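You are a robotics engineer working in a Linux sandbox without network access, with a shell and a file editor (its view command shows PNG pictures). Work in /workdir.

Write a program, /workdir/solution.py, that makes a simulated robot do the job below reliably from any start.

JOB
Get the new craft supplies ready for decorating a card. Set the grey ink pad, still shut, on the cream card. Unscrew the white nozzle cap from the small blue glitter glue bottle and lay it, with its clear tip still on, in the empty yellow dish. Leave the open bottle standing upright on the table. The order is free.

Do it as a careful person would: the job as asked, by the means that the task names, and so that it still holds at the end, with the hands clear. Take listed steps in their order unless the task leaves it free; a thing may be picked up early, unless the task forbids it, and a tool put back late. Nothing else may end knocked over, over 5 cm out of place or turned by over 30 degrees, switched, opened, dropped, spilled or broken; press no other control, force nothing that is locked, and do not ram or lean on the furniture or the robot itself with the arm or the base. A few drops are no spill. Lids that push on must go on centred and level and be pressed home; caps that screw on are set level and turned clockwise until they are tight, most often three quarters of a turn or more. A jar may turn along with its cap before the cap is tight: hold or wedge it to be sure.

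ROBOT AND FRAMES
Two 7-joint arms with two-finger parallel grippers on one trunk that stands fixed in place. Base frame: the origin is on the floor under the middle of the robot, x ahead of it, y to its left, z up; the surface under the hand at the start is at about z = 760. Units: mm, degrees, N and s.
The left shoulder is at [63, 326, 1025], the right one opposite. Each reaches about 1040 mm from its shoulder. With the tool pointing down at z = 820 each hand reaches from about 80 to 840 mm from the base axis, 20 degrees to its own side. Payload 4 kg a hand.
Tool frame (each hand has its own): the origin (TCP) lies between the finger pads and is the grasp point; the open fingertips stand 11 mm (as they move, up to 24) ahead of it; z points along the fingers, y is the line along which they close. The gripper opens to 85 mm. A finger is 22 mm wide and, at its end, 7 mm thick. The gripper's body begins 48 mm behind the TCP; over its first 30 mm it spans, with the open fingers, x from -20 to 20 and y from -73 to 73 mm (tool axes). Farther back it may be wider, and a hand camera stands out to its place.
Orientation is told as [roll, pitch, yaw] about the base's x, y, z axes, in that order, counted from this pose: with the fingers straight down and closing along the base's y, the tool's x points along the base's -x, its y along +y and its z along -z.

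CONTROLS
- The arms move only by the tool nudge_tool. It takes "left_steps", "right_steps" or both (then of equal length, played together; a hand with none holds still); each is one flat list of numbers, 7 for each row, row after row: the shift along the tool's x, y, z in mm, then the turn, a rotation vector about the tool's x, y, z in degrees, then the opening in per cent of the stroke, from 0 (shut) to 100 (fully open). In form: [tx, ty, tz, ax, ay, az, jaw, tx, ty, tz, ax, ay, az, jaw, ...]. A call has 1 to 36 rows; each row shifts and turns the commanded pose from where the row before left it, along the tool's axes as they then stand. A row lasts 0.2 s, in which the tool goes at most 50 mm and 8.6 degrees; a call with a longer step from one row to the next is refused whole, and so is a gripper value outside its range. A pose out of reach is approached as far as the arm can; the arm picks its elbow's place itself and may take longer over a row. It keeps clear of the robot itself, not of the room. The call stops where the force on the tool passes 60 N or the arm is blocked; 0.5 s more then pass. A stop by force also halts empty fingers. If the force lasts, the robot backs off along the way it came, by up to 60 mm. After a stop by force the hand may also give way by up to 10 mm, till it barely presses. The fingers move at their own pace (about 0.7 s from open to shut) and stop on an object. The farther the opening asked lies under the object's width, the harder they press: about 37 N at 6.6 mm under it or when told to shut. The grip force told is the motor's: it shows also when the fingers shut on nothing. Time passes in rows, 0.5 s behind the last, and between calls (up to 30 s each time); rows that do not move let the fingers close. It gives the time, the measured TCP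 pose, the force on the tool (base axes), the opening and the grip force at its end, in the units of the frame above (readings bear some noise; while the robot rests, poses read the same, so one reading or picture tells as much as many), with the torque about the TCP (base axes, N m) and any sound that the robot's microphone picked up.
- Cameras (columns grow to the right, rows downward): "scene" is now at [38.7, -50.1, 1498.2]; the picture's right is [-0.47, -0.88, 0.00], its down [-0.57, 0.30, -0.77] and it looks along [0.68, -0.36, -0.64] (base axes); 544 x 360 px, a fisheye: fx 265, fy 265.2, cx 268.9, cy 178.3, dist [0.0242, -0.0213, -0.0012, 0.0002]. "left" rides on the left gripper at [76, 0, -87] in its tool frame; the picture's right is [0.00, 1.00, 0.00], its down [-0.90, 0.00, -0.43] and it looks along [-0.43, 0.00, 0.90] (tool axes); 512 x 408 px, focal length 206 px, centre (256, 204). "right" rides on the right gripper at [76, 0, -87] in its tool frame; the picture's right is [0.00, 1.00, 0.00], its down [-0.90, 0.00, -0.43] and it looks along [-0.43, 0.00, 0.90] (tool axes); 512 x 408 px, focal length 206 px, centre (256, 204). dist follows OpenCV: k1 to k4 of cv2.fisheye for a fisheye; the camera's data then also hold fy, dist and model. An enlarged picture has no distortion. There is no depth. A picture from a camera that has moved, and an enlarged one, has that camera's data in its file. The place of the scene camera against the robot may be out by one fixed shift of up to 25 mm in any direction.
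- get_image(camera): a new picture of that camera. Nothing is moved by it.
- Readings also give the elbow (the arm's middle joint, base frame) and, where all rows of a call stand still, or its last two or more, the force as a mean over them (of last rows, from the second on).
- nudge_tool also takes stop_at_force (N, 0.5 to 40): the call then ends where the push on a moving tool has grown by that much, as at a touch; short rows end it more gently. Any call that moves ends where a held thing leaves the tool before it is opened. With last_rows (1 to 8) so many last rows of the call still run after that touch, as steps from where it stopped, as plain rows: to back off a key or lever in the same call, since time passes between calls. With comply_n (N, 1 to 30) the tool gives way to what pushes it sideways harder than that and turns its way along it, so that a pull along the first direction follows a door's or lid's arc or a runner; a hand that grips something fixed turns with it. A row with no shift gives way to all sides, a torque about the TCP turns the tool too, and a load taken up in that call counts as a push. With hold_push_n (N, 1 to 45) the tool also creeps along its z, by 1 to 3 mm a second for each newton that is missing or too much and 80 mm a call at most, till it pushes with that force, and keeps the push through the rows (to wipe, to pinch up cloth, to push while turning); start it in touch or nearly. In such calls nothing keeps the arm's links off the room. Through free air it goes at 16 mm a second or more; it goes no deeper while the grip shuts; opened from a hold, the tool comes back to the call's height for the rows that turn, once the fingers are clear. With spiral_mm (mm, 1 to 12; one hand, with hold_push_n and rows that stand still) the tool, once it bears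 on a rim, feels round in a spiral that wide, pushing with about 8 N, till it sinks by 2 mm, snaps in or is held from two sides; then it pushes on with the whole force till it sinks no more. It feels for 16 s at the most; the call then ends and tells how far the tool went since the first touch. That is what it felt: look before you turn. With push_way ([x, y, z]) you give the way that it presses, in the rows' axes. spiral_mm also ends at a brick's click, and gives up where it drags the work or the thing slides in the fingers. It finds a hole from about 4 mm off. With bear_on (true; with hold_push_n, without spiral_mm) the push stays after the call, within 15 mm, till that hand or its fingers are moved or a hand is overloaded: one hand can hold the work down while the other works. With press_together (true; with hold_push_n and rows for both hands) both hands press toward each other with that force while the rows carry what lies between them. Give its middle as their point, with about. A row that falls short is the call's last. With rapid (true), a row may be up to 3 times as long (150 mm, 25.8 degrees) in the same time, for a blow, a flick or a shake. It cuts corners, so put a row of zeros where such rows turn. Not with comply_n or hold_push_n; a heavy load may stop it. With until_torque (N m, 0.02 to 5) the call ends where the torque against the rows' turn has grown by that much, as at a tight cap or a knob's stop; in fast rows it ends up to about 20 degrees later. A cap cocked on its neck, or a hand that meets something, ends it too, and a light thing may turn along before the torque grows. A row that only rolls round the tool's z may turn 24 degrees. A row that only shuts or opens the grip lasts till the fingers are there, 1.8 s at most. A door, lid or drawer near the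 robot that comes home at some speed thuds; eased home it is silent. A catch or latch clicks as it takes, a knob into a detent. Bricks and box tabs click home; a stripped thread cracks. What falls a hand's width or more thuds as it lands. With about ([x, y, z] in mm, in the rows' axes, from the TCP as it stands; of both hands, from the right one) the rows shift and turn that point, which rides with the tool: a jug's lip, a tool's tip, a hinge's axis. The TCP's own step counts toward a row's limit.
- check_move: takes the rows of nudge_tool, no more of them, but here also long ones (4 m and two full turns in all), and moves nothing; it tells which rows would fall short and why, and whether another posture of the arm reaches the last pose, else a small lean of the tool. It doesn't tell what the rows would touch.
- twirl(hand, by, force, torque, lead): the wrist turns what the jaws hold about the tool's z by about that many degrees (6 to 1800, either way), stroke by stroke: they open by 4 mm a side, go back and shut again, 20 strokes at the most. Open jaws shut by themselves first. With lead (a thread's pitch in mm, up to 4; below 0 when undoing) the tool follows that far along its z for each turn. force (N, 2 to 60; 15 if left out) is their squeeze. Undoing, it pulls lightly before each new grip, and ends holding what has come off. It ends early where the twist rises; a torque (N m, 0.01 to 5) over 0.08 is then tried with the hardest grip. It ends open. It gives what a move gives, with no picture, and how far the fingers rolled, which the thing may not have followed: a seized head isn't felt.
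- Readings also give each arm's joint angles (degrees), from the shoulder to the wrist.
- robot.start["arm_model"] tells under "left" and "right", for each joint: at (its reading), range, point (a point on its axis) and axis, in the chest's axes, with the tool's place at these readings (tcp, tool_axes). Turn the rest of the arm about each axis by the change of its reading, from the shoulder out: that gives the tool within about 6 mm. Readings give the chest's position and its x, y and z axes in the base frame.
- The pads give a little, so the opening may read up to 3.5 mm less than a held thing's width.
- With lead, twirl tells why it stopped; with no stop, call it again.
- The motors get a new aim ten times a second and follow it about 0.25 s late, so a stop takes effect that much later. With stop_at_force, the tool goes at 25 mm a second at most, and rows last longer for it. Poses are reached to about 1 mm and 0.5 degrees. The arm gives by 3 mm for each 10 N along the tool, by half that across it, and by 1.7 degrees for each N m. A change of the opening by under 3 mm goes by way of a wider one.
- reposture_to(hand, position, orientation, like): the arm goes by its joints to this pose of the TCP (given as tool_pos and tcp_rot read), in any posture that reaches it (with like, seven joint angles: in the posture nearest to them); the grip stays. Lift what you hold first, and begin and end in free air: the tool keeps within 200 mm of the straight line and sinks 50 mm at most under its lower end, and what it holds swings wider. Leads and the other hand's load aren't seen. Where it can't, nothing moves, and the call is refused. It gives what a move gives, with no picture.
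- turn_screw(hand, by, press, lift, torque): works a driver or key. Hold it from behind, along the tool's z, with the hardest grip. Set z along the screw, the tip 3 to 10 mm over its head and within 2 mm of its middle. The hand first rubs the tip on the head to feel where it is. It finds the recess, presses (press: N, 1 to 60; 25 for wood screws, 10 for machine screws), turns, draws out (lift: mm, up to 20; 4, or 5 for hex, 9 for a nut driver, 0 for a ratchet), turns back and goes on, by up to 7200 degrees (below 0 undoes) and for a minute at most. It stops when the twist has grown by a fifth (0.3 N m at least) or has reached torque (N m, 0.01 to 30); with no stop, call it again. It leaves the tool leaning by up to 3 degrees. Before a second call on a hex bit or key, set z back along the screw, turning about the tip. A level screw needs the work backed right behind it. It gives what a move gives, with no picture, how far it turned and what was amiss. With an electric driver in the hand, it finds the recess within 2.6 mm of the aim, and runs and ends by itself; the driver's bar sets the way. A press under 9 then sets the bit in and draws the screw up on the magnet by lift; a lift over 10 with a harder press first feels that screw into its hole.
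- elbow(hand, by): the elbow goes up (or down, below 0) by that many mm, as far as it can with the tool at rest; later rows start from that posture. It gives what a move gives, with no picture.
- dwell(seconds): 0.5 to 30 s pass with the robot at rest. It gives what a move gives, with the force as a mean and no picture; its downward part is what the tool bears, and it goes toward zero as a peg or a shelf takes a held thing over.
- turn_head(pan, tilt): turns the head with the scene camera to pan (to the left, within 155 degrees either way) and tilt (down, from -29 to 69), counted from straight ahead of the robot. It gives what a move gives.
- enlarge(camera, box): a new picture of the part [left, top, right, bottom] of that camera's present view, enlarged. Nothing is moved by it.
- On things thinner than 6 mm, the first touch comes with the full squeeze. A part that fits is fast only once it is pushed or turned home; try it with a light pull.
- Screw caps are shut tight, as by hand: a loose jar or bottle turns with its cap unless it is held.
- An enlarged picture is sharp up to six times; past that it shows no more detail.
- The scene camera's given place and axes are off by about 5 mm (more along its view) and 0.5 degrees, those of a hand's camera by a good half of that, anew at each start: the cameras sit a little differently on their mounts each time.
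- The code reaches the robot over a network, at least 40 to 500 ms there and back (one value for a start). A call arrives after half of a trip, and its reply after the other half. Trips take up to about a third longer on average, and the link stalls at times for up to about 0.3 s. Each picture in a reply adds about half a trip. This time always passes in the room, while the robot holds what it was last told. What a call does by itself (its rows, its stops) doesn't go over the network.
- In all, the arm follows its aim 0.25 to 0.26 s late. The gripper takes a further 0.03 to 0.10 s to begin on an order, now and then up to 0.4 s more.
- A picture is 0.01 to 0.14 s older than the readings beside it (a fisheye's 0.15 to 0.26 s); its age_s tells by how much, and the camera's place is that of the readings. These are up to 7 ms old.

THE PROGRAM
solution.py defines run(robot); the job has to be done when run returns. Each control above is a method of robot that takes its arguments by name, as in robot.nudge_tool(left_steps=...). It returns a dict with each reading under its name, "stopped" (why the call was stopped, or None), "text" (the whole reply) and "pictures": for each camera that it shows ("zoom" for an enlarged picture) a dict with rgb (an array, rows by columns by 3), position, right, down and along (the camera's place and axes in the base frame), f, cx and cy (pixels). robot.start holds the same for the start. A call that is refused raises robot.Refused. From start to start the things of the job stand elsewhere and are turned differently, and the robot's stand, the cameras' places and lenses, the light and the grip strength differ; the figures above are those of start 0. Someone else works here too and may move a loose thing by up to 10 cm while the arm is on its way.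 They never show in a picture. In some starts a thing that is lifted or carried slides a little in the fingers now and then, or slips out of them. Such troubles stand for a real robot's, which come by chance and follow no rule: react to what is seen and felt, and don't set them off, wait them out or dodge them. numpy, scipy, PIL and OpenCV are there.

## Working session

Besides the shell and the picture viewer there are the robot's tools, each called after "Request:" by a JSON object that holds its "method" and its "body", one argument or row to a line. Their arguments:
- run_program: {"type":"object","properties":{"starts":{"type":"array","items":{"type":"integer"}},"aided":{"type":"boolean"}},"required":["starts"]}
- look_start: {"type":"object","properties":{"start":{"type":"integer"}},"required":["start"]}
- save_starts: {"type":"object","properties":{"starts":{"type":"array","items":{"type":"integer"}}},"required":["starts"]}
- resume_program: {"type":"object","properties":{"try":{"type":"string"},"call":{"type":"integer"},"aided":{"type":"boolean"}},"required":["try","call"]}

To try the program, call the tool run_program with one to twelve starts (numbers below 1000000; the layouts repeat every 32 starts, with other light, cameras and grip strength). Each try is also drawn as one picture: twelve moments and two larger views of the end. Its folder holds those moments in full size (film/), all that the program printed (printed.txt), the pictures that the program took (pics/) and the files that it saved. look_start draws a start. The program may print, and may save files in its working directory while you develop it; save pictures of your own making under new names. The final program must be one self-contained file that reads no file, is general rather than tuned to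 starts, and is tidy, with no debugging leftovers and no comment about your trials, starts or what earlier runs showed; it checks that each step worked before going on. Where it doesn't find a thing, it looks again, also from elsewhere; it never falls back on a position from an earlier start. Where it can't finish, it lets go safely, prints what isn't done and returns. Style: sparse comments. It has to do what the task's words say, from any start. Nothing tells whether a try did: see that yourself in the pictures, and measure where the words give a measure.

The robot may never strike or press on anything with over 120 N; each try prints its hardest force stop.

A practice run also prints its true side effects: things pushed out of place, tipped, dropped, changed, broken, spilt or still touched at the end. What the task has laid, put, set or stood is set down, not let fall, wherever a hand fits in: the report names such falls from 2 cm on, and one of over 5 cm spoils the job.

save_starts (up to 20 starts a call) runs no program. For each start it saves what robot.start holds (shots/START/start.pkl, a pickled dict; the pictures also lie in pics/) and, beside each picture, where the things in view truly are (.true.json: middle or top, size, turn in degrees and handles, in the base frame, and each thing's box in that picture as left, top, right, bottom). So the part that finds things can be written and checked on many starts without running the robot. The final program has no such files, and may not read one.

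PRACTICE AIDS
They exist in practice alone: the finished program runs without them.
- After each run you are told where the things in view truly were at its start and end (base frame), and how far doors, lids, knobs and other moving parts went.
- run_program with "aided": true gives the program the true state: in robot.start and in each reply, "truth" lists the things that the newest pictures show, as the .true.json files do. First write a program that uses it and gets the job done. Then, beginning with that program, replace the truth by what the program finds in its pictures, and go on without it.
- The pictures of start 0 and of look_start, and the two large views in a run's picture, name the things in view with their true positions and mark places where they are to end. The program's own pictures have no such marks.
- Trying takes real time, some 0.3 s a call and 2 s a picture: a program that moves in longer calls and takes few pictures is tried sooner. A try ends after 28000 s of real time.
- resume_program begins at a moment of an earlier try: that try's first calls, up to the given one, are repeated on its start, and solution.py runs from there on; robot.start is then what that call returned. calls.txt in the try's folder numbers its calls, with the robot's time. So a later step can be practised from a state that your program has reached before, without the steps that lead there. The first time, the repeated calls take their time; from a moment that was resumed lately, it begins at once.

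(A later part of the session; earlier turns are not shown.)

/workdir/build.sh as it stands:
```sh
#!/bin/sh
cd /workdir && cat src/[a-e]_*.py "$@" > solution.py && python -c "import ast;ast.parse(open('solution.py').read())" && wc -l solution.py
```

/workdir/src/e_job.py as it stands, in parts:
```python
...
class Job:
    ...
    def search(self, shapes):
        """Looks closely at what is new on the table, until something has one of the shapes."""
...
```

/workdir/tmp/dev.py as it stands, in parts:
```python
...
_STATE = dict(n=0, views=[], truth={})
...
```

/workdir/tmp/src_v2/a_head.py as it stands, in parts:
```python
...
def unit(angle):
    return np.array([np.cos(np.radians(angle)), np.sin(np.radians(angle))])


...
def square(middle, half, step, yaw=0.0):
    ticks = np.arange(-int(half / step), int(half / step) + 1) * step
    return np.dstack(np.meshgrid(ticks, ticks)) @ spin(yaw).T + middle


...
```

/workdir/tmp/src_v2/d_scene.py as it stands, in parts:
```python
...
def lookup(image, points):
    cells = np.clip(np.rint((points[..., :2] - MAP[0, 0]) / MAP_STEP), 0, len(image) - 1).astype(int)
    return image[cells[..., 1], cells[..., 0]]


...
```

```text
truly, at the end (base frame, mm): ink pad middle [428.0, -18.0, 770.0], turned -108.0 degrees; card blank middle [426.0, -17.0, 760.0], turned 35.0 degrees; glitter glue bottle middle [699.0, 41.0, 787.0], turned -32.0 degrees; sorting dish top [399.0, 190.0, 764.0], turned -94.0 degrees; tip cap middle [399.0, 190.0, 784.0], turned -19.0 degrees; nozzle cap middle [399.0, 190.0, 775.0], turned -19.0 degrees; sorting dish middle [399.0, 190.0, 770.0], turned -94.0 degrees; ink pad lid middle [428.0, -18.0, 778.0], turned -108.0 degrees; stick pin stand middle [552.0, 162.0, 780.0], turned -90.0 degrees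; rubber stamp middle [545.0, 275.0, 774.0], turned -84.0 degrees; charm stand middle [558.0, -420.0, 826.0], turned -90.0 degrees; rubber stamp middle [549.0, 323.0, 774.0], turned -98.0 degrees; tassel pack lid middle [572.0, -237.0, 769.0], turned to -0.0 degrees (shut 0.0, open 168.0); tassel pack middle [590.0, -236.0, 762.0], turned -93.0 degrees; stick pin blank middle [631.0, 115.0, 763.0], turned -81.0 degrees; stick pin blank middle [631.0, 132.0, 763.0], turned -87.0 degrees
truly, parts that move: tassel chain turns from 0 (shut) to 75 (open) degrees: 0 at the start, 0 to 0 on the way, 0 at the end; tassel pack lid turns from 0 (shut) to 168 (open) degrees: -0 at the start, -0 to -0 on the way, -0 at the end; tassel chain turns from 0 (shut) to 75 (open) degrees: 0 at the start, 0 to 0 on the way, 0 at the end; tassel chain turns from 0 (shut) to 75 (open) degrees: 0 at the start, 0 to 0 on the way, 0 at the end; tassel chain turns from 0 (shut) to 75 (open) degrees: 0 at the start, 0 to 0 on the way, 0 at the end; tassel chain turns from 0 (shut) to 75 (open) degrees: 0 at the start, 0 to 0 on the way, 0 at the end; clasp gate turns from 0 (shut) to 32 (open) degrees: -0 at the start, -0 to -0 on the way, -0 at the end; clasp swivel turns from 0 (shut) to 360 (open) degrees: 0 at the start, 0 to 0 on the way, 0 at the end
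Done.

start 37: the program ran to its end; ended at 241 s after 132 calls; force stops 0; side effects: none; picture: runs/020_start37/film.png
truly, at the start (base frame, mm): ink pad middle [680.0, 33.0, 769.0], turned -108.0 degrees; card blank middle [572.0, -62.0, 760.0], turned -82.0 degrees; glitter glue bottle middle [739.0, 52.0, 787.0], turned -32.0 degrees; sorting dish top [391.0, -46.0, 764.0], turned 114.0 degrees; beaded stick pin middle [568.0, 197.0, 812.0], turned -90.0 degrees; beaded stick pin middle [568.0, 227.0, 812.0], turned -90.0 degrees; beaded stick pin middle [568.0, 257.0, 812.0], turned -90.0 degrees; stick pin stand middle [552.0, 212.0, 780.0], turned -90.0 degrees; stick pin blank middle [631.0, 165.0, 763.0], turned -81.0 degrees; stick pin blank middle [631.0, 182.0, 763.0], turned -87.0 degrees; flower charm middle [637.0, 252.0, 766.0], turned -61.0 degrees; rubber stamp middle [545.0, 325.0, 774.0], turned -84.0 degrees; stick pin blank middle [635.0, 196.0, 763.0], turned -90.0 degrees; ink pad lid middle [430.0, -150.0, 777.0], turned -90.0 degrees; tassel chain middle [553.0, -222.0, 764.0], turned to 0.0 degrees (shut 0.0, open 75.0); bag clasp middle [549.0, -265.0, 761.0], turned -78.0 degrees
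truly, at the end (base frame, mm): card blank middle [572.0, -63.0, 760.0], turned -82.0 degrees; glitter glue bottle middle [699.0, 53.0, 787.0], turned -32.0 degrees; sorting dish top [391.0, -46.0, 764.0], turned 114.0 degrees; tip cap middle [390.0, -47.0, 784.0], turned -91.0 degrees; nozzle cap middle [390.0, -47.0, 775.0], turned -91.0 degrees; ink pad lid middle [430.0, -150.0, 777.0], turned -90.0 degrees; sorting dish middle [391.0, -46.0, 770.0], turned 114.0 degrees; tassel chain middle [557.0, -156.0, 764.0], turned to 0.0 degrees (shut 0.0, open 75.0); tassel chain middle [561.0, -147.0, 764.0], turned to 0.0 degrees (shut 0.0, open 75.0); ink pad lid middle [572.0, -56.0, 778.0], turned -108.0 degrees; tassel pack lid middle [572.0, -187.0, 769.0], turned to -0.0 degrees (shut 0.0, open 168.0); charm stand middle [558.0, -370.0, 826.0], turned -90.0 degrees; tassel pack middle [590.0, -186.0, 762.0], turned -93.0 degrees; bag clasp middle [614.0, -272.0, 761.0], turned -115.0 degrees; UV resin bottle middle [565.0, -560.0, 801.0], turned -90.0 degrees; plastic shopping bag middle [899.0, -323.0, 769.0]
truly, parts that move: tassel chain turns from 0 (shut) to 75 (open) degrees: 0 at the start, 0 to 0 on the way, 0 at the end; tassel pack lid turns from 0 (shut) to 168 (open) degrees: -0 at the start, -0 to -0 on the way, -0 at the end; clasp swivel turns from 0 (shut) to 360 (open) degrees: 0 at the start, 0 to 0 on the way, 0 at the end; tassel chain turns from 0 (shut) to 75 (open) degrees: 0 at the start, 0 to 0 on the way, 0 at the end; tassel chain turns from 0 (shut) to 75 (open) degrees: 0 at the start, 0 to 0 on the way, 0 at the end; tassel chain turns from 0 (shut) to 75 (open) degrees: 0 at the start, 0 to 0 on the way, 0 at the end; tassel chain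 turns from 0 (shut) to 75 (open) degrees: 0 at the start, 0 to 0 on the way, 0 at the end; tassel chain turns from 0 (shut) to 75 (open) degrees: 0 at the start, 0 to 0 on the way, 0 at the end
Done.

start 39: the program ran to its end; ended at 249 s after 127 calls; force stops 0; side effects: none; picture: runs/020_start39/film.png
truly, at the start (base frame, mm): ink pad middle [630.0, -17.0, 769.0], turned -108.0 degrees; card blank middle [360.0, -112.0, 760.0], turned 53.0 degrees; glitter glue bottle middle [689.0, 2.0, 787.0], turned -32.0 degrees; sorting dish top [314.0, -55.0, 765.0], turned 99.0 degrees; tassel pack lid middle [522.0, -237.0, 769.0], turned to -0.0 degrees (shut 0.0, open 168.0); tassel chain middle [505.0, -254.0, 764.0], turned to 0.0 degrees (shut 0.0, open 75.0); tassel chain middle [508.0, -245.0, 764.0], turned to 0.0 degrees (shut 0.0, open 75.0); tassel chain middle [506.0, -263.0, 764.0], turned to 0.0 degrees (shut 0.0, open 75.0); tassel chain middle [505.0, -226.0, 764.0], turned to 0.0 degrees (shut 0.0, open 75.0); tassel chain middle [503.0, -272.0, 764.0], turned to 0.0 degrees (shut 0.0, open 75.0); tassel chain middle [523.0, -255.0, 764.0], turned to 0.0 degrees (shut 0.0, open 75.0); tassel chain middle [509.0, -215.0, 764.0], turned to 0.0 degrees (shut 0.0, open 75.0); tassel chain middle [526.0, -236.0, 764.0], turned to 0.0 degrees (shut 0.0, open 75.0); tassel chain middle [525.0, -264.0, 764.0], turned to 0.0 degrees (shut 0.0, open 75.0); tassel chain middle [524.0, -227.0, 764.0], turned to 0.0 degrees (shut 0.0, open 75.0); tassel chain middle [521.0, -273.0, 764.0], turned to 0.0 degrees (shut 0.0, open 75.0)
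truly, at the end (base frame, mm): card blank middle [360.0, -112.0, 760.0], turned 53.0 degrees; glitter glue bottle middle [672.0, 6.0, 787.0], turned -32.0 degrees; sorting dish top [314.0, -55.0, 765.0], turned 99.0 degrees; tip cap middle [315.0, -55.0, 784.0], turned -105.0 degrees; nozzle cap middle [315.0, -55.0, 776.0], turned -105.0 degrees; sorting dish middle [314.0, -55.0, 771.0], turned 99.0 degrees; ink pad lid middle [385.0, -109.0, 778.0], turned -107.0 degrees; ink pad lid middle [380.0, -201.0, 778.0], turned -90.0 degrees; ink pad middle [380.0, -200.0, 769.0], turned -90.0 degrees; charm stand middle [508.0, -420.0, 826.0], turned -90.0 degrees; tassel pack middle [540.0, -236.0, 762.0], turned -93.0 degrees; plastic shopping bag middle [849.0, -373.0, 769.0]; resin bottle cap middle [515.0, -610.0, 833.0], turned -90.0 degrees; bezel pendant middle [492.0, -526.0, 762.0], turned -105.0 degrees; stick pin stand middle [502.0, 162.0, 780.0], turned -90.0 degrees; bezel pendant middle [502.0, -561.0, 762.0], turned -65.0 degrees
truly, parts that move: tassel pack lid turns from 0 (shut) to 168 (open) degrees: -0 at the start, -0 to -0 on the way, -0 at the end; tassel chain turns from 0 (shut) to 75 (open) degrees: 0 at the start, 0 to 0 on the way, 0 at the end; tassel chain turns from 0 (shut) to 75 (open) degrees: 0 at the start, 0 to 0 on the way, 0 at the end; tassel chain turns from 0 (shut) to 75 (open) degrees: 0 at the start, 0 to 0 on the way, 0 at the end; tassel chain turns from 0 (shut) to 75 (open) degrees: 0 at the start, 0 to 0 on the way, 0 at the end; tassel chain turns from 0 (shut) to 75 (open) degrees: 0 at the start, 0 to 0 on the way, 0 at the end; tassel chain turns from 0 (shut) to 75 (open) degrees: 0 at the start, 0 to 0 on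 the way, 0 at the end; tassel chain turns from 0 (shut) to 75 (open) degrees: 0 at the start, 0 to 0 on the way, 0 at the end
Done.

start 46: the program ran to its end; ended at 259 s after 136 calls; force stops 0; side effects: none; picture: runs/020_start46/film.png
truly, at the start (base frame, mm): ink pad middle [630.0, -17.0, 769.0], turned -108.0 degrees; card blank middle [509.0, -94.0, 760.0], turned 12.0 degrees; glitter glue bottle middle [689.0, 2.0, 787.0], turned -32.0 degrees; sorting dish top [334.0, 179.0, 764.0], turned 161.0 degrees; beaded stick pin middle [518.0, 207.0, 812.0], turned -90.0 degrees; beaded stick pin middle [518.0, 177.0, 812.0], turned -90.0 degrees; beaded stick pin middle [518.0, 147.0, 812.0], turned -90.0 degrees; rubber stamp middle [495.0, 275.0, 774.0], turned -84.0 degrees; rubber stamp middle [499.0, 323.0, 774.0], turned -98.0 degrees; rubber stamp middle [495.0, 371.0, 774.0], turned -87.0 degrees; stick pin stand middle [502.0, 162.0, 780.0], turned -90.0 degrees; leaf charm middle [594.0, 232.0, 765.0], turned -151.0 degrees; flower charm middle [587.0, 202.0, 766.0], turned -61.0 degrees; charm dish middle [605.0, 212.0, 770.0], turned -90.0 degrees; tassel pack lid middle [522.0, -237.0, 769.0], turned to -0.0 degrees (shut 0.0, open 168.0); heart charm middle [615.0, 194.0, 765.0], turned 29.0 degrees
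truly, at the end (base frame, mm): card blank middle [509.0, -94.0, 760.0], turned 12.0 degrees; glitter glue bottle middle [671.0, -2.0, 787.0], turned -33.0 degrees; sorting dish top [334.0, 179.0, 764.0], turned 161.0 degrees; tip cap middle [333.0, 179.0, 784.0], turned -19.0 degrees; nozzle cap middle [333.0, 179.0, 775.0], turned -19.0 degrees; sorting dish middle [334.0, 179.0, 770.0], turned 161.0 degrees; stick pin stand middle [502.0, 162.0, 780.0], turned -90.0 degrees; rubber stamp middle [495.0, 275.0, 774.0], turned -84.0 degrees; charm stand middle [508.0, -420.0, 826.0], turned -90.0 degrees; rubber stamp middle [499.0, 323.0, 774.0], turned -98.0 degrees; tassel pack middle [540.0, -236.0, 762.0], turned -93.0 degrees; ink pad lid middle [510.0, -96.0, 778.0], turned -107.0 degrees; rubber stamp middle [495.0, 371.0, 774.0], turned -87.0 degrees; plastic shopping bag middle [849.0, -373.0, 769.0]; ink pad lid middle [380.0, -200.0, 777.0], turned -90.0 degrees; UV resin bottle middle [515.0, -610.0, 801.0], turned -90.0 degrees
truly, parts that move: tassel pack lid turns from 0 (shut) to 168 (open) degrees: -0 at the start, -0 to -0 on the way, -0 at the end; tassel chain turns from 0 (shut) to 75 (open) degrees: 0 at the start, 0 to 0 on the way, 0 at the end; tassel chain turns from 0 (shut) to 75 (open) degrees: 0 at the start, 0 to 0 on the way, 0 at the end; clasp swivel turns from 0 (shut) to 360 (open) degrees: 0 at the start, 0 to 0 on the way, 0 at the end; tassel chain turns from 0 (shut) to 75 (open) degrees: 0 at the start, 0 to 0 on the way, 0 at the end; tassel chain turns from 0 (shut) to 75 (open) degrees: 0 at the start, 0 to 0 on the way, 0 at the end; tassel chain turns from 0 (shut) to 75 (open) degrees: 0 at the start, 0 to 0 on the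 way, 0 at the end; tassel chain turns from 0 (shut) to 75 (open) degrees: 0 at the start, 0 to 0 on the way, 0 at the end
Done.

start 47: the program ran to its end; ended at 279 s after 146 calls; force stops 0; side effects: none; picture: runs/020_start47/film.png
truly, at the start (base frame, mm): ink pad middle [630.0, 83.0, 769.0], turned -108.0 degrees; card blank middle [500.0, -1.0, 760.0], turned -171.0 degrees; glitter glue bottle middle [689.0, 102.0, 787.0], turned -32.0 degrees; sorting dish top [402.0, 201.0, 764.0], turned 173.0 degrees; beaded stick pin middle [518.0, 247.0, 812.0], turned -90.0 degrees; beaded stick pin middle [518.0, 277.0, 812.0], turned -90.0 degrees; beaded stick pin middle [518.0, 307.0, 812.0], turned -90.0 degrees; tassel pack lid middle [522.0, -137.0, 769.0], turned to -0.0 degrees (shut 0.0, open 168.0); tassel chain middle [524.0, -127.0, 764.0], turned to 0.0 degrees (shut 0.0, open 75.0); tassel chain middle [526.0, -136.0, 764.0], turned to 0.0 degrees (shut 0.0, open 75.0); tassel chain middle [527.0, -116.0, 764.0], turned to 0.0 degrees (shut 0.0, open 75.0); tassel chain middle [527.0, -146.0, 764.0], turned to 0.0 degrees (shut 0.0, open 75.0); tassel chain middle [526.0, -107.0, 764.0], turned to 0.0 degrees (shut 0.0, open 75.0); tassel chain middle [507.0, -135.0, 764.0], turned to 0.0 degrees (shut 0.0, open 75.0); tassel chain middle [505.0, -126.0, 764.0], turned to 0.0 degrees (shut 0.0, open 75.0); tassel chain middle [509.0, -115.0, 764.0], turned to 0.0 degrees (shut 0.0, open 75.0)
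truly, at the end (base frame, mm): ink pad middle [502.0, 1.0, 770.0], turned -101.0 degrees; card blank middle [500.0, -1.0, 760.0], turned -171.0 degrees; glitter glue bottle middle [689.0, 101.0, 787.0], turned -31.0 degrees; sorting dish top [402.0, 201.0, 764.0], turned 173.0 degrees; tip cap middle [406.0, 200.0, 784.0], turned -92.0 degrees; nozzle cap middle [406.0, 200.0, 775.0], turned -92.0 degrees; sorting dish middle [402.0, 201.0, 770.0], turned 173.0 degrees; beaded stick pin middle [518.0, 247.0, 812.0], turned -90.0 degrees; stick pin stand middle [502.0, 262.0, 780.0], turned -90.0 degrees; pin clutch middle [540.0, 208.0, 763.0], turned -81.0 degrees; ink pad lid middle [502.0, 1.0, 778.0], turned -101.0 degrees; pin clutch middle [539.0, 229.0, 763.0], turned -87.0 degrees; pin clutch middle [543.0, 246.0, 763.0], turned -90.0 degrees; ink pad lid middle [380.0, -100.0, 777.0], turned -90.0 degrees; ink pad middle [380.0, -100.0, 769.0], turned -90.0 degrees; charm stand middle [508.0, -320.0, 826.0], turned -90.0 degrees
truly, parts that move: tassel pack lid turns from 0 (shut) to 168 (open) degrees: -0 at the start, -0 to -0 on the way, -0 at the end; tassel chain turns from 0 (shut) to 75 (open) degrees: 0 at the start, 0 to 0 on the way, 0 at the end; tassel chain turns from 0 (shut) to 75 (open) degrees: 0 at the start, 0 to 0 on the way, 0 at the end; tassel chain turns from 0 (shut) to 75 (open) degrees: 0 at the start, 0 to 0 on the way, 0 at the end; tassel chain turns from 0 (shut) to 75 (open) degrees: 0 at the start, 0 to 0 on the way, 0 at the end; tassel chain turns from 0 (shut) to 75 (open) degrees: 0 at the start, 0 to 0 on the way, 0 at the end; tassel chain turns from 0 (shut) to 75 (open) degrees: 0 at the start, 0 to 0 on the way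, 0 at the end; tassel chain turns from 0 (shut) to 75 (open) degrees: 0 at the start, 0 to 0 on the way, 0 at the end
Setback: the left hand did not get there: stopped in row 20 (left hand): the held thing left the tool; the commanded pose is now the measured one.
Done.

start 48: the program ran to its end; ended at 242 s after 135 calls; force stops 0; side effects: none; picture: runs/020_start48/film.png
truly, at the start (base frame, mm): ink pad middle [680.0, -17.0, 769.0], turned -108.0 degrees; card blank middle [434.0, -42.0, 760.0], turned -9.0 degrees; glitter glue bottle middle [739.0, 2.0, 787.0], turned -32.0 degrees; sorting dish top [372.0, 209.0, 764.0], turned 158.0 degrees; ink pad lid middle [430.0, -200.0, 777.0], turned -90.0 degrees; tassel chain middle [557.0, -206.0, 764.0], turned to 0.0 degrees (shut 0.0, open 75.0); tassel chain middle [555.0, -226.0, 764.0], turned to 0.0 degrees (shut 0.0, open 75.0); tassel pack lid middle [572.0, -237.0, 769.0], turned to -0.0 degrees (shut 0.0, open 168.0); tassel chain middle [579.0, -198.0, 764.0], turned to 0.0 degrees (shut 0.0, open 75.0); ink pad middle [430.0, -200.0, 769.0], turned -90.0 degrees; tassel chain middle [577.0, -216.0, 764.0], turned to 0.0 degrees (shut 0.0, open 75.0); tassel chain middle [574.0, -227.0, 764.0], turned to 0.0 degrees (shut 0.0, open 75.0); tassel chain middle [576.0, -236.0, 764.0], turned to 0.0 degrees (shut 0.0, open 75.0); tassel chain middle [577.0, -246.0, 764.0], turned to 0.0 degrees (shut 0.0, open 75.0); tassel chain middle [573.0, -255.0, 764.0], turned to 0.0 degrees (shut 0.0, open 75.0); tassel chain middle [575.0, -264.0, 764.0], turned to 0.0 degrees (shut 0.0, open 75.0)
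truly, at the end (base frame, mm): ink pad middle [434.0, -41.0, 770.0], turned -107.0 degrees; card blank middle [434.0, -42.0, 760.0], turned -9.0 degrees; glitter glue bottle middle [701.0, 44.0, 787.0], turned -32.0 degrees; sorting dish top [372.0, 209.0, 764.0], turned 158.0 degrees; tip cap middle [372.0, 208.0, 784.0], turned -18.0 degrees; nozzle cap middle [372.0, 208.0, 775.0], turned -18.0 degrees; sorting dish middle [372.0, 209.0, 770.0], turned 158.0 degrees; stick pin stand middle [552.0, 162.0, 780.0], turned -90.0 degrees; ink pad lid middle [434.0, -41.0, 778.0], turned -107.0 degrees; charm stand middle [558.0, -420.0, 826.0], turned -90.0 degrees; bag clasp middle [614.0, -322.0, 761.0], turned -115.0 degrees; rubber stamp middle [549.0, 323.0, 774.0], turned -98.0 degrees; tassel pack lid middle [572.0, -237.0, 769.0], turned to -0.0 degrees (shut 0.0, open 168.0); tassel pack middle [590.0, -236.0, 762.0], turned -93.0 degrees; rubber stamp middle [545.0, 371.0, 774.0], turned -87.0 degrees; stick pin blank middle [631.0, 132.0, 763.0], turned -87.0 degrees
truly, parts that move: tassel chain turns from 0 (shut) to 75 (open) degrees: 0 at the start, 0 to 0 on the way, 0 at the end; tassel chain turns from 0 (shut) to 75 (open) degrees: 0 at the start, 0 to 0 on the way, 0 at the end; tassel pack lid turns from 0 (shut) to 168 (open) degrees: -0 at the start, -0 to -0 on the way, -0 at the end; tassel chain turns from 0 (shut) to 75 (open) degrees: 0 at the start, 0 to 0 on the way, 0 at the end; tassel chain turns from 0 (shut) to 75 (open) degrees: 0 at the start, 0 to 0 on the way, 0 at the end; tassel chain turns from 0 (shut) to 75 (open) degrees: 0 at the start, 0 to 0 on the way, 0 at the end; tassel chain turns from 0 (shut) to 75 (open) degrees: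 0 at the start, 0 to 0 on the way, 0 at the end; tassel chain turns from 0 (shut) to 75 (open) degrees: 0 at the start, 0 to 0 on the way, 0 at the end
Done.

start 49: the program ran to its end; ended at 236 s after 125 calls; force stops 0; side effects: none; picture: runs/020_start49/film.png
truly, at the start (base frame, mm): ink pad middle [680.0, -17.0, 769.0], turned -108.0 degrees; card blank middle [504.0, -6.0, 760.0], turned -90.0 degrees; glitter glue bottle middle [739.0, 2.0, 787.0], turned -32.0 degrees; sorting dish top [444.0, 213.0, 764.0], turned -115.0 degrees; beaded stick pin middle [568.0, 207.0, 812.0], turned -90.0 degrees; ink pad lid middle [430.0, -200.0, 777.0], turned -90.0 degrees; beaded stick pin middle [568.0, 177.0, 812.0], turned -90.0 degrees; tassel chain middle [557.0, -206.0, 764.0], turned to 0.0 degrees (shut 0.0, open 75.0); tassel chain middle [561.0, -197.0, 764.0], turned to 0.0 degrees (shut 0.0, open 75.0); tassel chain middle [559.0, -215.0, 764.0], turned to 0.0 degrees (shut 0.0, open 75.0); tassel chain middle [555.0, -226.0, 764.0], turned to 0.0 degrees (shut 0.0, open 75.0); tassel pack lid middle [572.0, -237.0, 769.0], turned to -0.0 degrees (shut 0.0, open 168.0); tassel chain middle [557.0, -235.0, 764.0], turned to 0.0 degrees (shut 0.0, open 75.0); tassel chain middle [576.0, -207.0, 764.0], turned to 0.0 degrees (shut 0.0, open 75.0); tassel chain middle [579.0, -198.0, 764.0], turned to 0.0 degrees (shut 0.0, open 75.0); ink pad middle [430.0, -200.0, 769.0], turned -90.0 degrees
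truly, at the end (base frame, mm): ink pad middle [505.0, -7.0, 770.0], turned -108.0 degrees; card blank middle [504.0, -6.0, 760.0], turned -90.0 degrees; glitter glue bottle middle [700.0, 41.0, 787.0], turned -33.0 degrees; sorting dish top [444.0, 213.0, 764.0], turned -115.0 degrees; tip cap middle [445.0, 212.0, 784.0], turned -107.0 degrees; nozzle cap middle [445.0, 212.0, 775.0], turned -107.0 degrees; sorting dish middle [444.0, 213.0, 770.0], turned -115.0 degrees; stick pin stand middle [552.0, 162.0, 780.0], turned -90.0 degrees; rubber stamp middle [545.0, 275.0, 774.0], turned -84.0 degrees; ink pad lid middle [505.0, -7.0, 778.0], turned -108.0 degrees; rubber stamp middle [549.0, 323.0, 774.0], turned -98.0 degrees; stick pin blank middle [631.0, 132.0, 763.0], turned -87.0 degrees; stick pin blank middle [631.0, 115.0, 763.0], turned -81.0 degrees; stick pin blank middle [635.0, 146.0, 763.0], turned -90.0 degrees; rubber stamp middle [545.0, 371.0, 774.0], turned -87.0 degrees; charm stand middle [558.0, -420.0, 826.0], turned -90.0 degrees
truly, parts that move: tassel chain turns from 0 (shut) to 75 (open) degrees: 0 at the start, 0 to 0 on the way, 0 at the end; tassel chain turns from 0 (shut) to 75 (open) degrees: 0 at the start, 0 to 0 on the way, 0 at the end; tassel chain turns from 0 (shut) to 75 (open) degrees: 0 at the start, 0 to 0 on the way, 0 at the end; tassel chain turns from 0 (shut) to 75 (open) degrees: 0 at the start, 0 to 0 on the way, 0 at the end; tassel pack lid turns from 0 (shut) to 168 (open) degrees: -0 at the start, -0 to -0 on the way, -0 at the end; tassel chain turns from 0 (shut) to 75 (open) degrees: 0 at the start, 0 to 0 on the way, 0 at the end; tassel chain turns from 0 (shut) to 75 (open) degrees: 0 at the start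, 0 to 0 on the way, 0 at the end; tassel chain turns from 0 (shut) to 75 (open) degrees: 0 at the start, 0 to 0 on the way, 0 at the end
Done.

start 50: the program ran to its end; ended at 377 s after 172 calls; force stops 0; side effects: none; picture: runs/020_start50/film.png
truly, at the start (base frame, mm): ink pad middle [630.0, 83.0, 769.0], turned -108.0 degrees; card blank middle [513.0, 12.0, 760.0], turned 29.0 degrees; glitter glue bottle middle [689.0, 102.0, 787.0], turned -32.0 degrees; sorting dish top [262.0, -26.0, 764.0], turned -140.0 degrees; beaded stick pin middle [518.0, 307.0, 812.0], turned -90.0 degrees; beaded stick pin middle [518.0, 277.0, 812.0], turned -90.0 degrees; beaded stick pin middle [518.0, 247.0, 812.0], turned -90.0 degrees; rubber stamp middle [495.0, 375.0, 774.0], turned -84.0 degrees; stick pin stand middle [502.0, 262.0, 780.0], turned -90.0 degrees; rubber stamp middle [499.0, 423.0, 774.0], turned -98.0 degrees; flower charm middle [587.0, 302.0, 766.0], turned -61.0 degrees; leaf charm middle [594.0, 332.0, 765.0], turned -151.0 degrees; charm dish middle [605.0, 312.0, 770.0], turned -90.0 degrees; rubber stamp middle [495.0, 471.0, 774.0], turned -87.0 degrees; heart charm middle [615.0, 294.0, 765.0], turned 29.0 degrees; star charm middle [623.0, 322.0, 765.0], turned 119.0 degrees
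truly, at the end (base frame, mm): card blank middle [513.0, 12.0, 760.0], turned 29.0 degrees; glitter glue bottle middle [689.0, 104.0, 787.0], turned -31.0 degrees; sorting dish top [262.0, -26.0, 764.0], turned -140.0 degrees; tip cap middle [258.0, -26.0, 784.0], turned -165.0 degrees; nozzle cap middle [258.0, -26.0, 775.0], turned -165.0 degrees; sorting dish middle [262.0, -26.0, 770.0], turned -140.0 degrees; ink pad lid middle [380.0, -100.0, 777.0], turned -90.0 degrees; ink pad middle [380.0, -100.0, 769.0], turned -90.0 degrees; charm stand middle [508.0, -320.0, 826.0], turned -90.0 degrees; resin bottle cap middle [515.0, -510.0, 833.0], turned -90.0 degrees; UV resin bottle middle [515.0, -510.0, 801.0], turned -90.0 degrees; tassel pack lid middle [522.0, -137.0, 769.0], turned to -0.0 degrees (shut 0.0, open 168.0); ink pad lid middle [514.0, 11.0, 778.0], turned -108.0 degrees; tassel chain middle [526.0, -136.0, 764.0], turned to 0.0 degrees (shut 0.0, open 75.0); tassel chain middle [523.0, -155.0, 764.0], turned to 0.0 degrees (shut 0.0, open 75.0); tassel chain middle [527.0, -146.0, 764.0], turned to 0.0 degrees (shut 0.0, open 75.0)
truly, parts that move: tassel chain turns from 0 (shut) to 75 (open) degrees: 0 at the start, 0 to 0 on the way, 0 at the end; tassel chain turns from 0 (shut) to 75 (open) degrees: 0 at the start, 0 to 0 on the way, 0 at the end; tassel chain turns from 0 (shut) to 75 (open) degrees: 0 at the start, 0 to 0 on the way, 0 at the end; tassel pack lid turns from 0 (shut) to 168 (open) degrees: -0 at the start, -0 to -0 on the way, -0 at the end; tassel chain turns from 0 (shut) to 75 (open) degrees: 0 at the start, 0 to 0 on the way, 0 at the end; tassel chain turns from 0 (shut) to 75 (open) degrees: 0 at the start, 0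 to 0 on the way, 0 at the end; tassel chain turns from 0 (shut) to 75 (open) degrees: 0 at the start, 0 to 0 on the way, 0 at the end; tassel chain turns from 0 (shut) to 75 (open) degrees: 0 at the start, 0 to 0 on the way, 0 at the end
Setback: the left hand did not get there: stopped in row 35 (left hand): the held thing left the tool; the commanded pose is now the measured one.
Done.

start 51: the program ran to its end; ended at 375 s after 179 calls; force stops 0; side effects: none; picture: runs/020_start51/film.png
truly, at the start (base frame, mm): ink pad middle [680.0, 33.0, 769.0], turned -108.0 degrees; card blank middle [501.0, -32.0, 760.0], turned 134.0 degrees; glitter glue bottle middle [739.0, 52.0, 787.0], turned -32.0 degrees; sorting dish top [406.0, 256.0, 764.0], turned 69.0 degrees; beaded stick pin middle [567.0, 227.0, 812.0], turned -90.0 degrees; beaded stick pin middle [568.0, 257.0, 812.0], turned -90.0 degrees; beaded stick pin middle [568.0, 197.0, 812.0], turned -90.0 degrees; tassel chain middle [561.0, -147.0, 764.0], turned to 0.0 degrees (shut 0.0, open 75.0); tassel chain middle [557.0, -156.0, 764.0], turned to 0.0 degrees (shut 0.0, open 75.0); tassel chain middle [559.0, -165.0, 764.0], turned to 0.0 degrees (shut 0.0, open 75.0); tassel chain middle [579.0, -148.0, 764.0], turned to 0.0 degrees (shut 0.0, open 75.0); tassel chain middle [576.0, -157.0, 764.0], turned to 0.0 degrees (shut 0.0, open 75.0); ink pad lid middle [430.0, -150.0, 777.0], turned -90.0 degrees; tassel chain middle [555.0, -176.0, 764.0], turned to 0.0 degrees (shut 0.0, open 75.0); tassel chain middle [577.0, -166.0, 764.0], turned to 0.0 degrees (shut 0.0, open 75.0); tassel pack lid middle [572.0, -187.0, 769.0], turned to -0.0 degrees (shut 0.0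, open 168.0)
truly, at the end (base frame, mm): card blank middle [501.0, -32.0, 760.0], turned 134.0 degrees; glitter glue bottle middle [699.0, 54.0, 787.0], turned -32.0 degrees; sorting dish top [406.0, 256.0, 764.0], turned 69.0 degrees; tip cap middle [408.0, 255.0, 784.0], turned -106.0 degrees; nozzle cap middle [408.0, 255.0, 775.0], turned -106.0 degrees; sorting dish middle [406.0, 256.0, 770.0], turned 69.0 degrees; stick pin stand middle [552.0, 212.0, 780.0], turned -90.0 degrees; rubber stamp middle [545.0, 325.0, 774.0], turned -84.0 degrees; rubber stamp middle [549.0, 373.0, 774.0], turned -98.0 degrees; charm stand middle [558.0, -370.0, 826.0], turned -90.0 degrees; ink pad lid middle [502.0, -31.0, 778.0], turned -114.0 degrees; bag clasp middle [614.0, -272.0, 761.0], turned -115.0 degrees; rubber stamp middle [545.0, 421.0, 774.0], turned -87.0 degrees; charm dish middle [655.0, 262.0, 770.0], turned -90.0 degrees; resin bottle cap middle [565.0, -560.0, 833.0], turned -90.0 degrees; tassel pack lid middle [572.0, -187.0, 769.0], turned to -0.0 degrees (shut 0.0, open 168.0)
truly, parts that move: tassel chain turns from 0 (shut) to 75 (open) degrees: 0 at the start, 0 to 0 on the way, 0 at the end; tassel chain turns from 0 (shut) to 75 (open) degrees: 0 at the start, 0 to 0 on the way, 0 at the end; tassel chain turns from 0 (shut) to 75 (open) degrees: 0 at the start, 0 to 0 on the way, 0 at the end; tassel chain turns from 0 (shut) to 75 (open) degrees: 0 at the start, 0 to 0 on the way, 0 at the end; tassel chain turns from 0 (shut) to 75 (open) degrees: 0 at the start, 0 to 0 on the way, 0 at the end; tassel chain turns from 0 (shut) to 75 (open) degrees: 0 at the start, 0 to 0 on the way, 0 at the end; tassel chain turns from 0 (shut) to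 75 (open) degrees: 0 at the start, 0 to 0 on the way, 0 at the end; tassel pack lid turns from 0 (shut) to 168 (open) degrees: -0 at the start, -0 to -0 on the way, -0 at the end
Setback: the left hand did not get there: stopped in row 20 (left hand): the held thing left the tool; the commanded pose is now the measured one.
Setback: the left hand did not get there: stopped in row 7 (left hand): the held thing left the tool; the commanded pose is now the measured one.
Done.
```

```bash
cd /workdir && python - <<'E'
import glob,re,numpy as np
n=0
for f in sorted(glob.glob('runs/01[2-9]_*/dev.txt')+glob.glob('runs/02*/dev.txt')):
    S=[l for l in open(f) if l.startswith('SCENE')]
    if not S: continue
    n+=1
    P=lambda l,k:(lambda m:np.array(eval(m.group(1))) if m else None)(re.search(r' '+k+r"=\('([-\d.,]+)'",l))
    p,b=P(S[0],'pad'),P(S[0],'bottle')
    if p is not None and b is not None and np.linalg.norm(p-b-(-59,-19))>6: print(f,'pad-bottle',p-b)
    for k in('card','dish'):
        A=np.array([x for x in (P(l,k) for l in S) if x is not None])
        if len(A) and np.ptp(A,axis=0).max()>10: print(f,k,A[0],A[-1])
print(n)
E
cat > tmp/exp3.py <<'E'

# dev: stale positions, as if things had been moved after the survey
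_survey2 = Job.survey
def _stale(self):
    _survey2(self)
    s = self.scene
    rng = _STATE.setdefault("rng", np.random.default_rng(int(s.dish.xy[0])))
    k = _STATE["k"] = _STATE.get("k", -1) + 1
    name = {0: "pad", 1: "card", 2: "bottle", 3: "dish"}.get(k)
    if name:
        thing = getattr(s, name)
        for _ in range(99):
            xy = thing.xy + rng.uniform(70, 100) * unit(rng.uniform(0, 360))
            if not lookup(s.clutter, square(xy, 30, 10)).any() and 260 < xy[0] < 790: break
        print("stale", name, (xy - thing.xy).round())
        moved = thing._replace(xy=xy)
        setattr(s, name, moved)
        if name == "pad": s.pads = [moved if p is thing else p for p in s.pads]
Job.survey = _stale
E
./build.sh tmp/dev.py tmp/exp3.py
```

```text
runs/017_start40/dev.txt card [715. 391.] [482. -10.]
50
1287 solution.py
```

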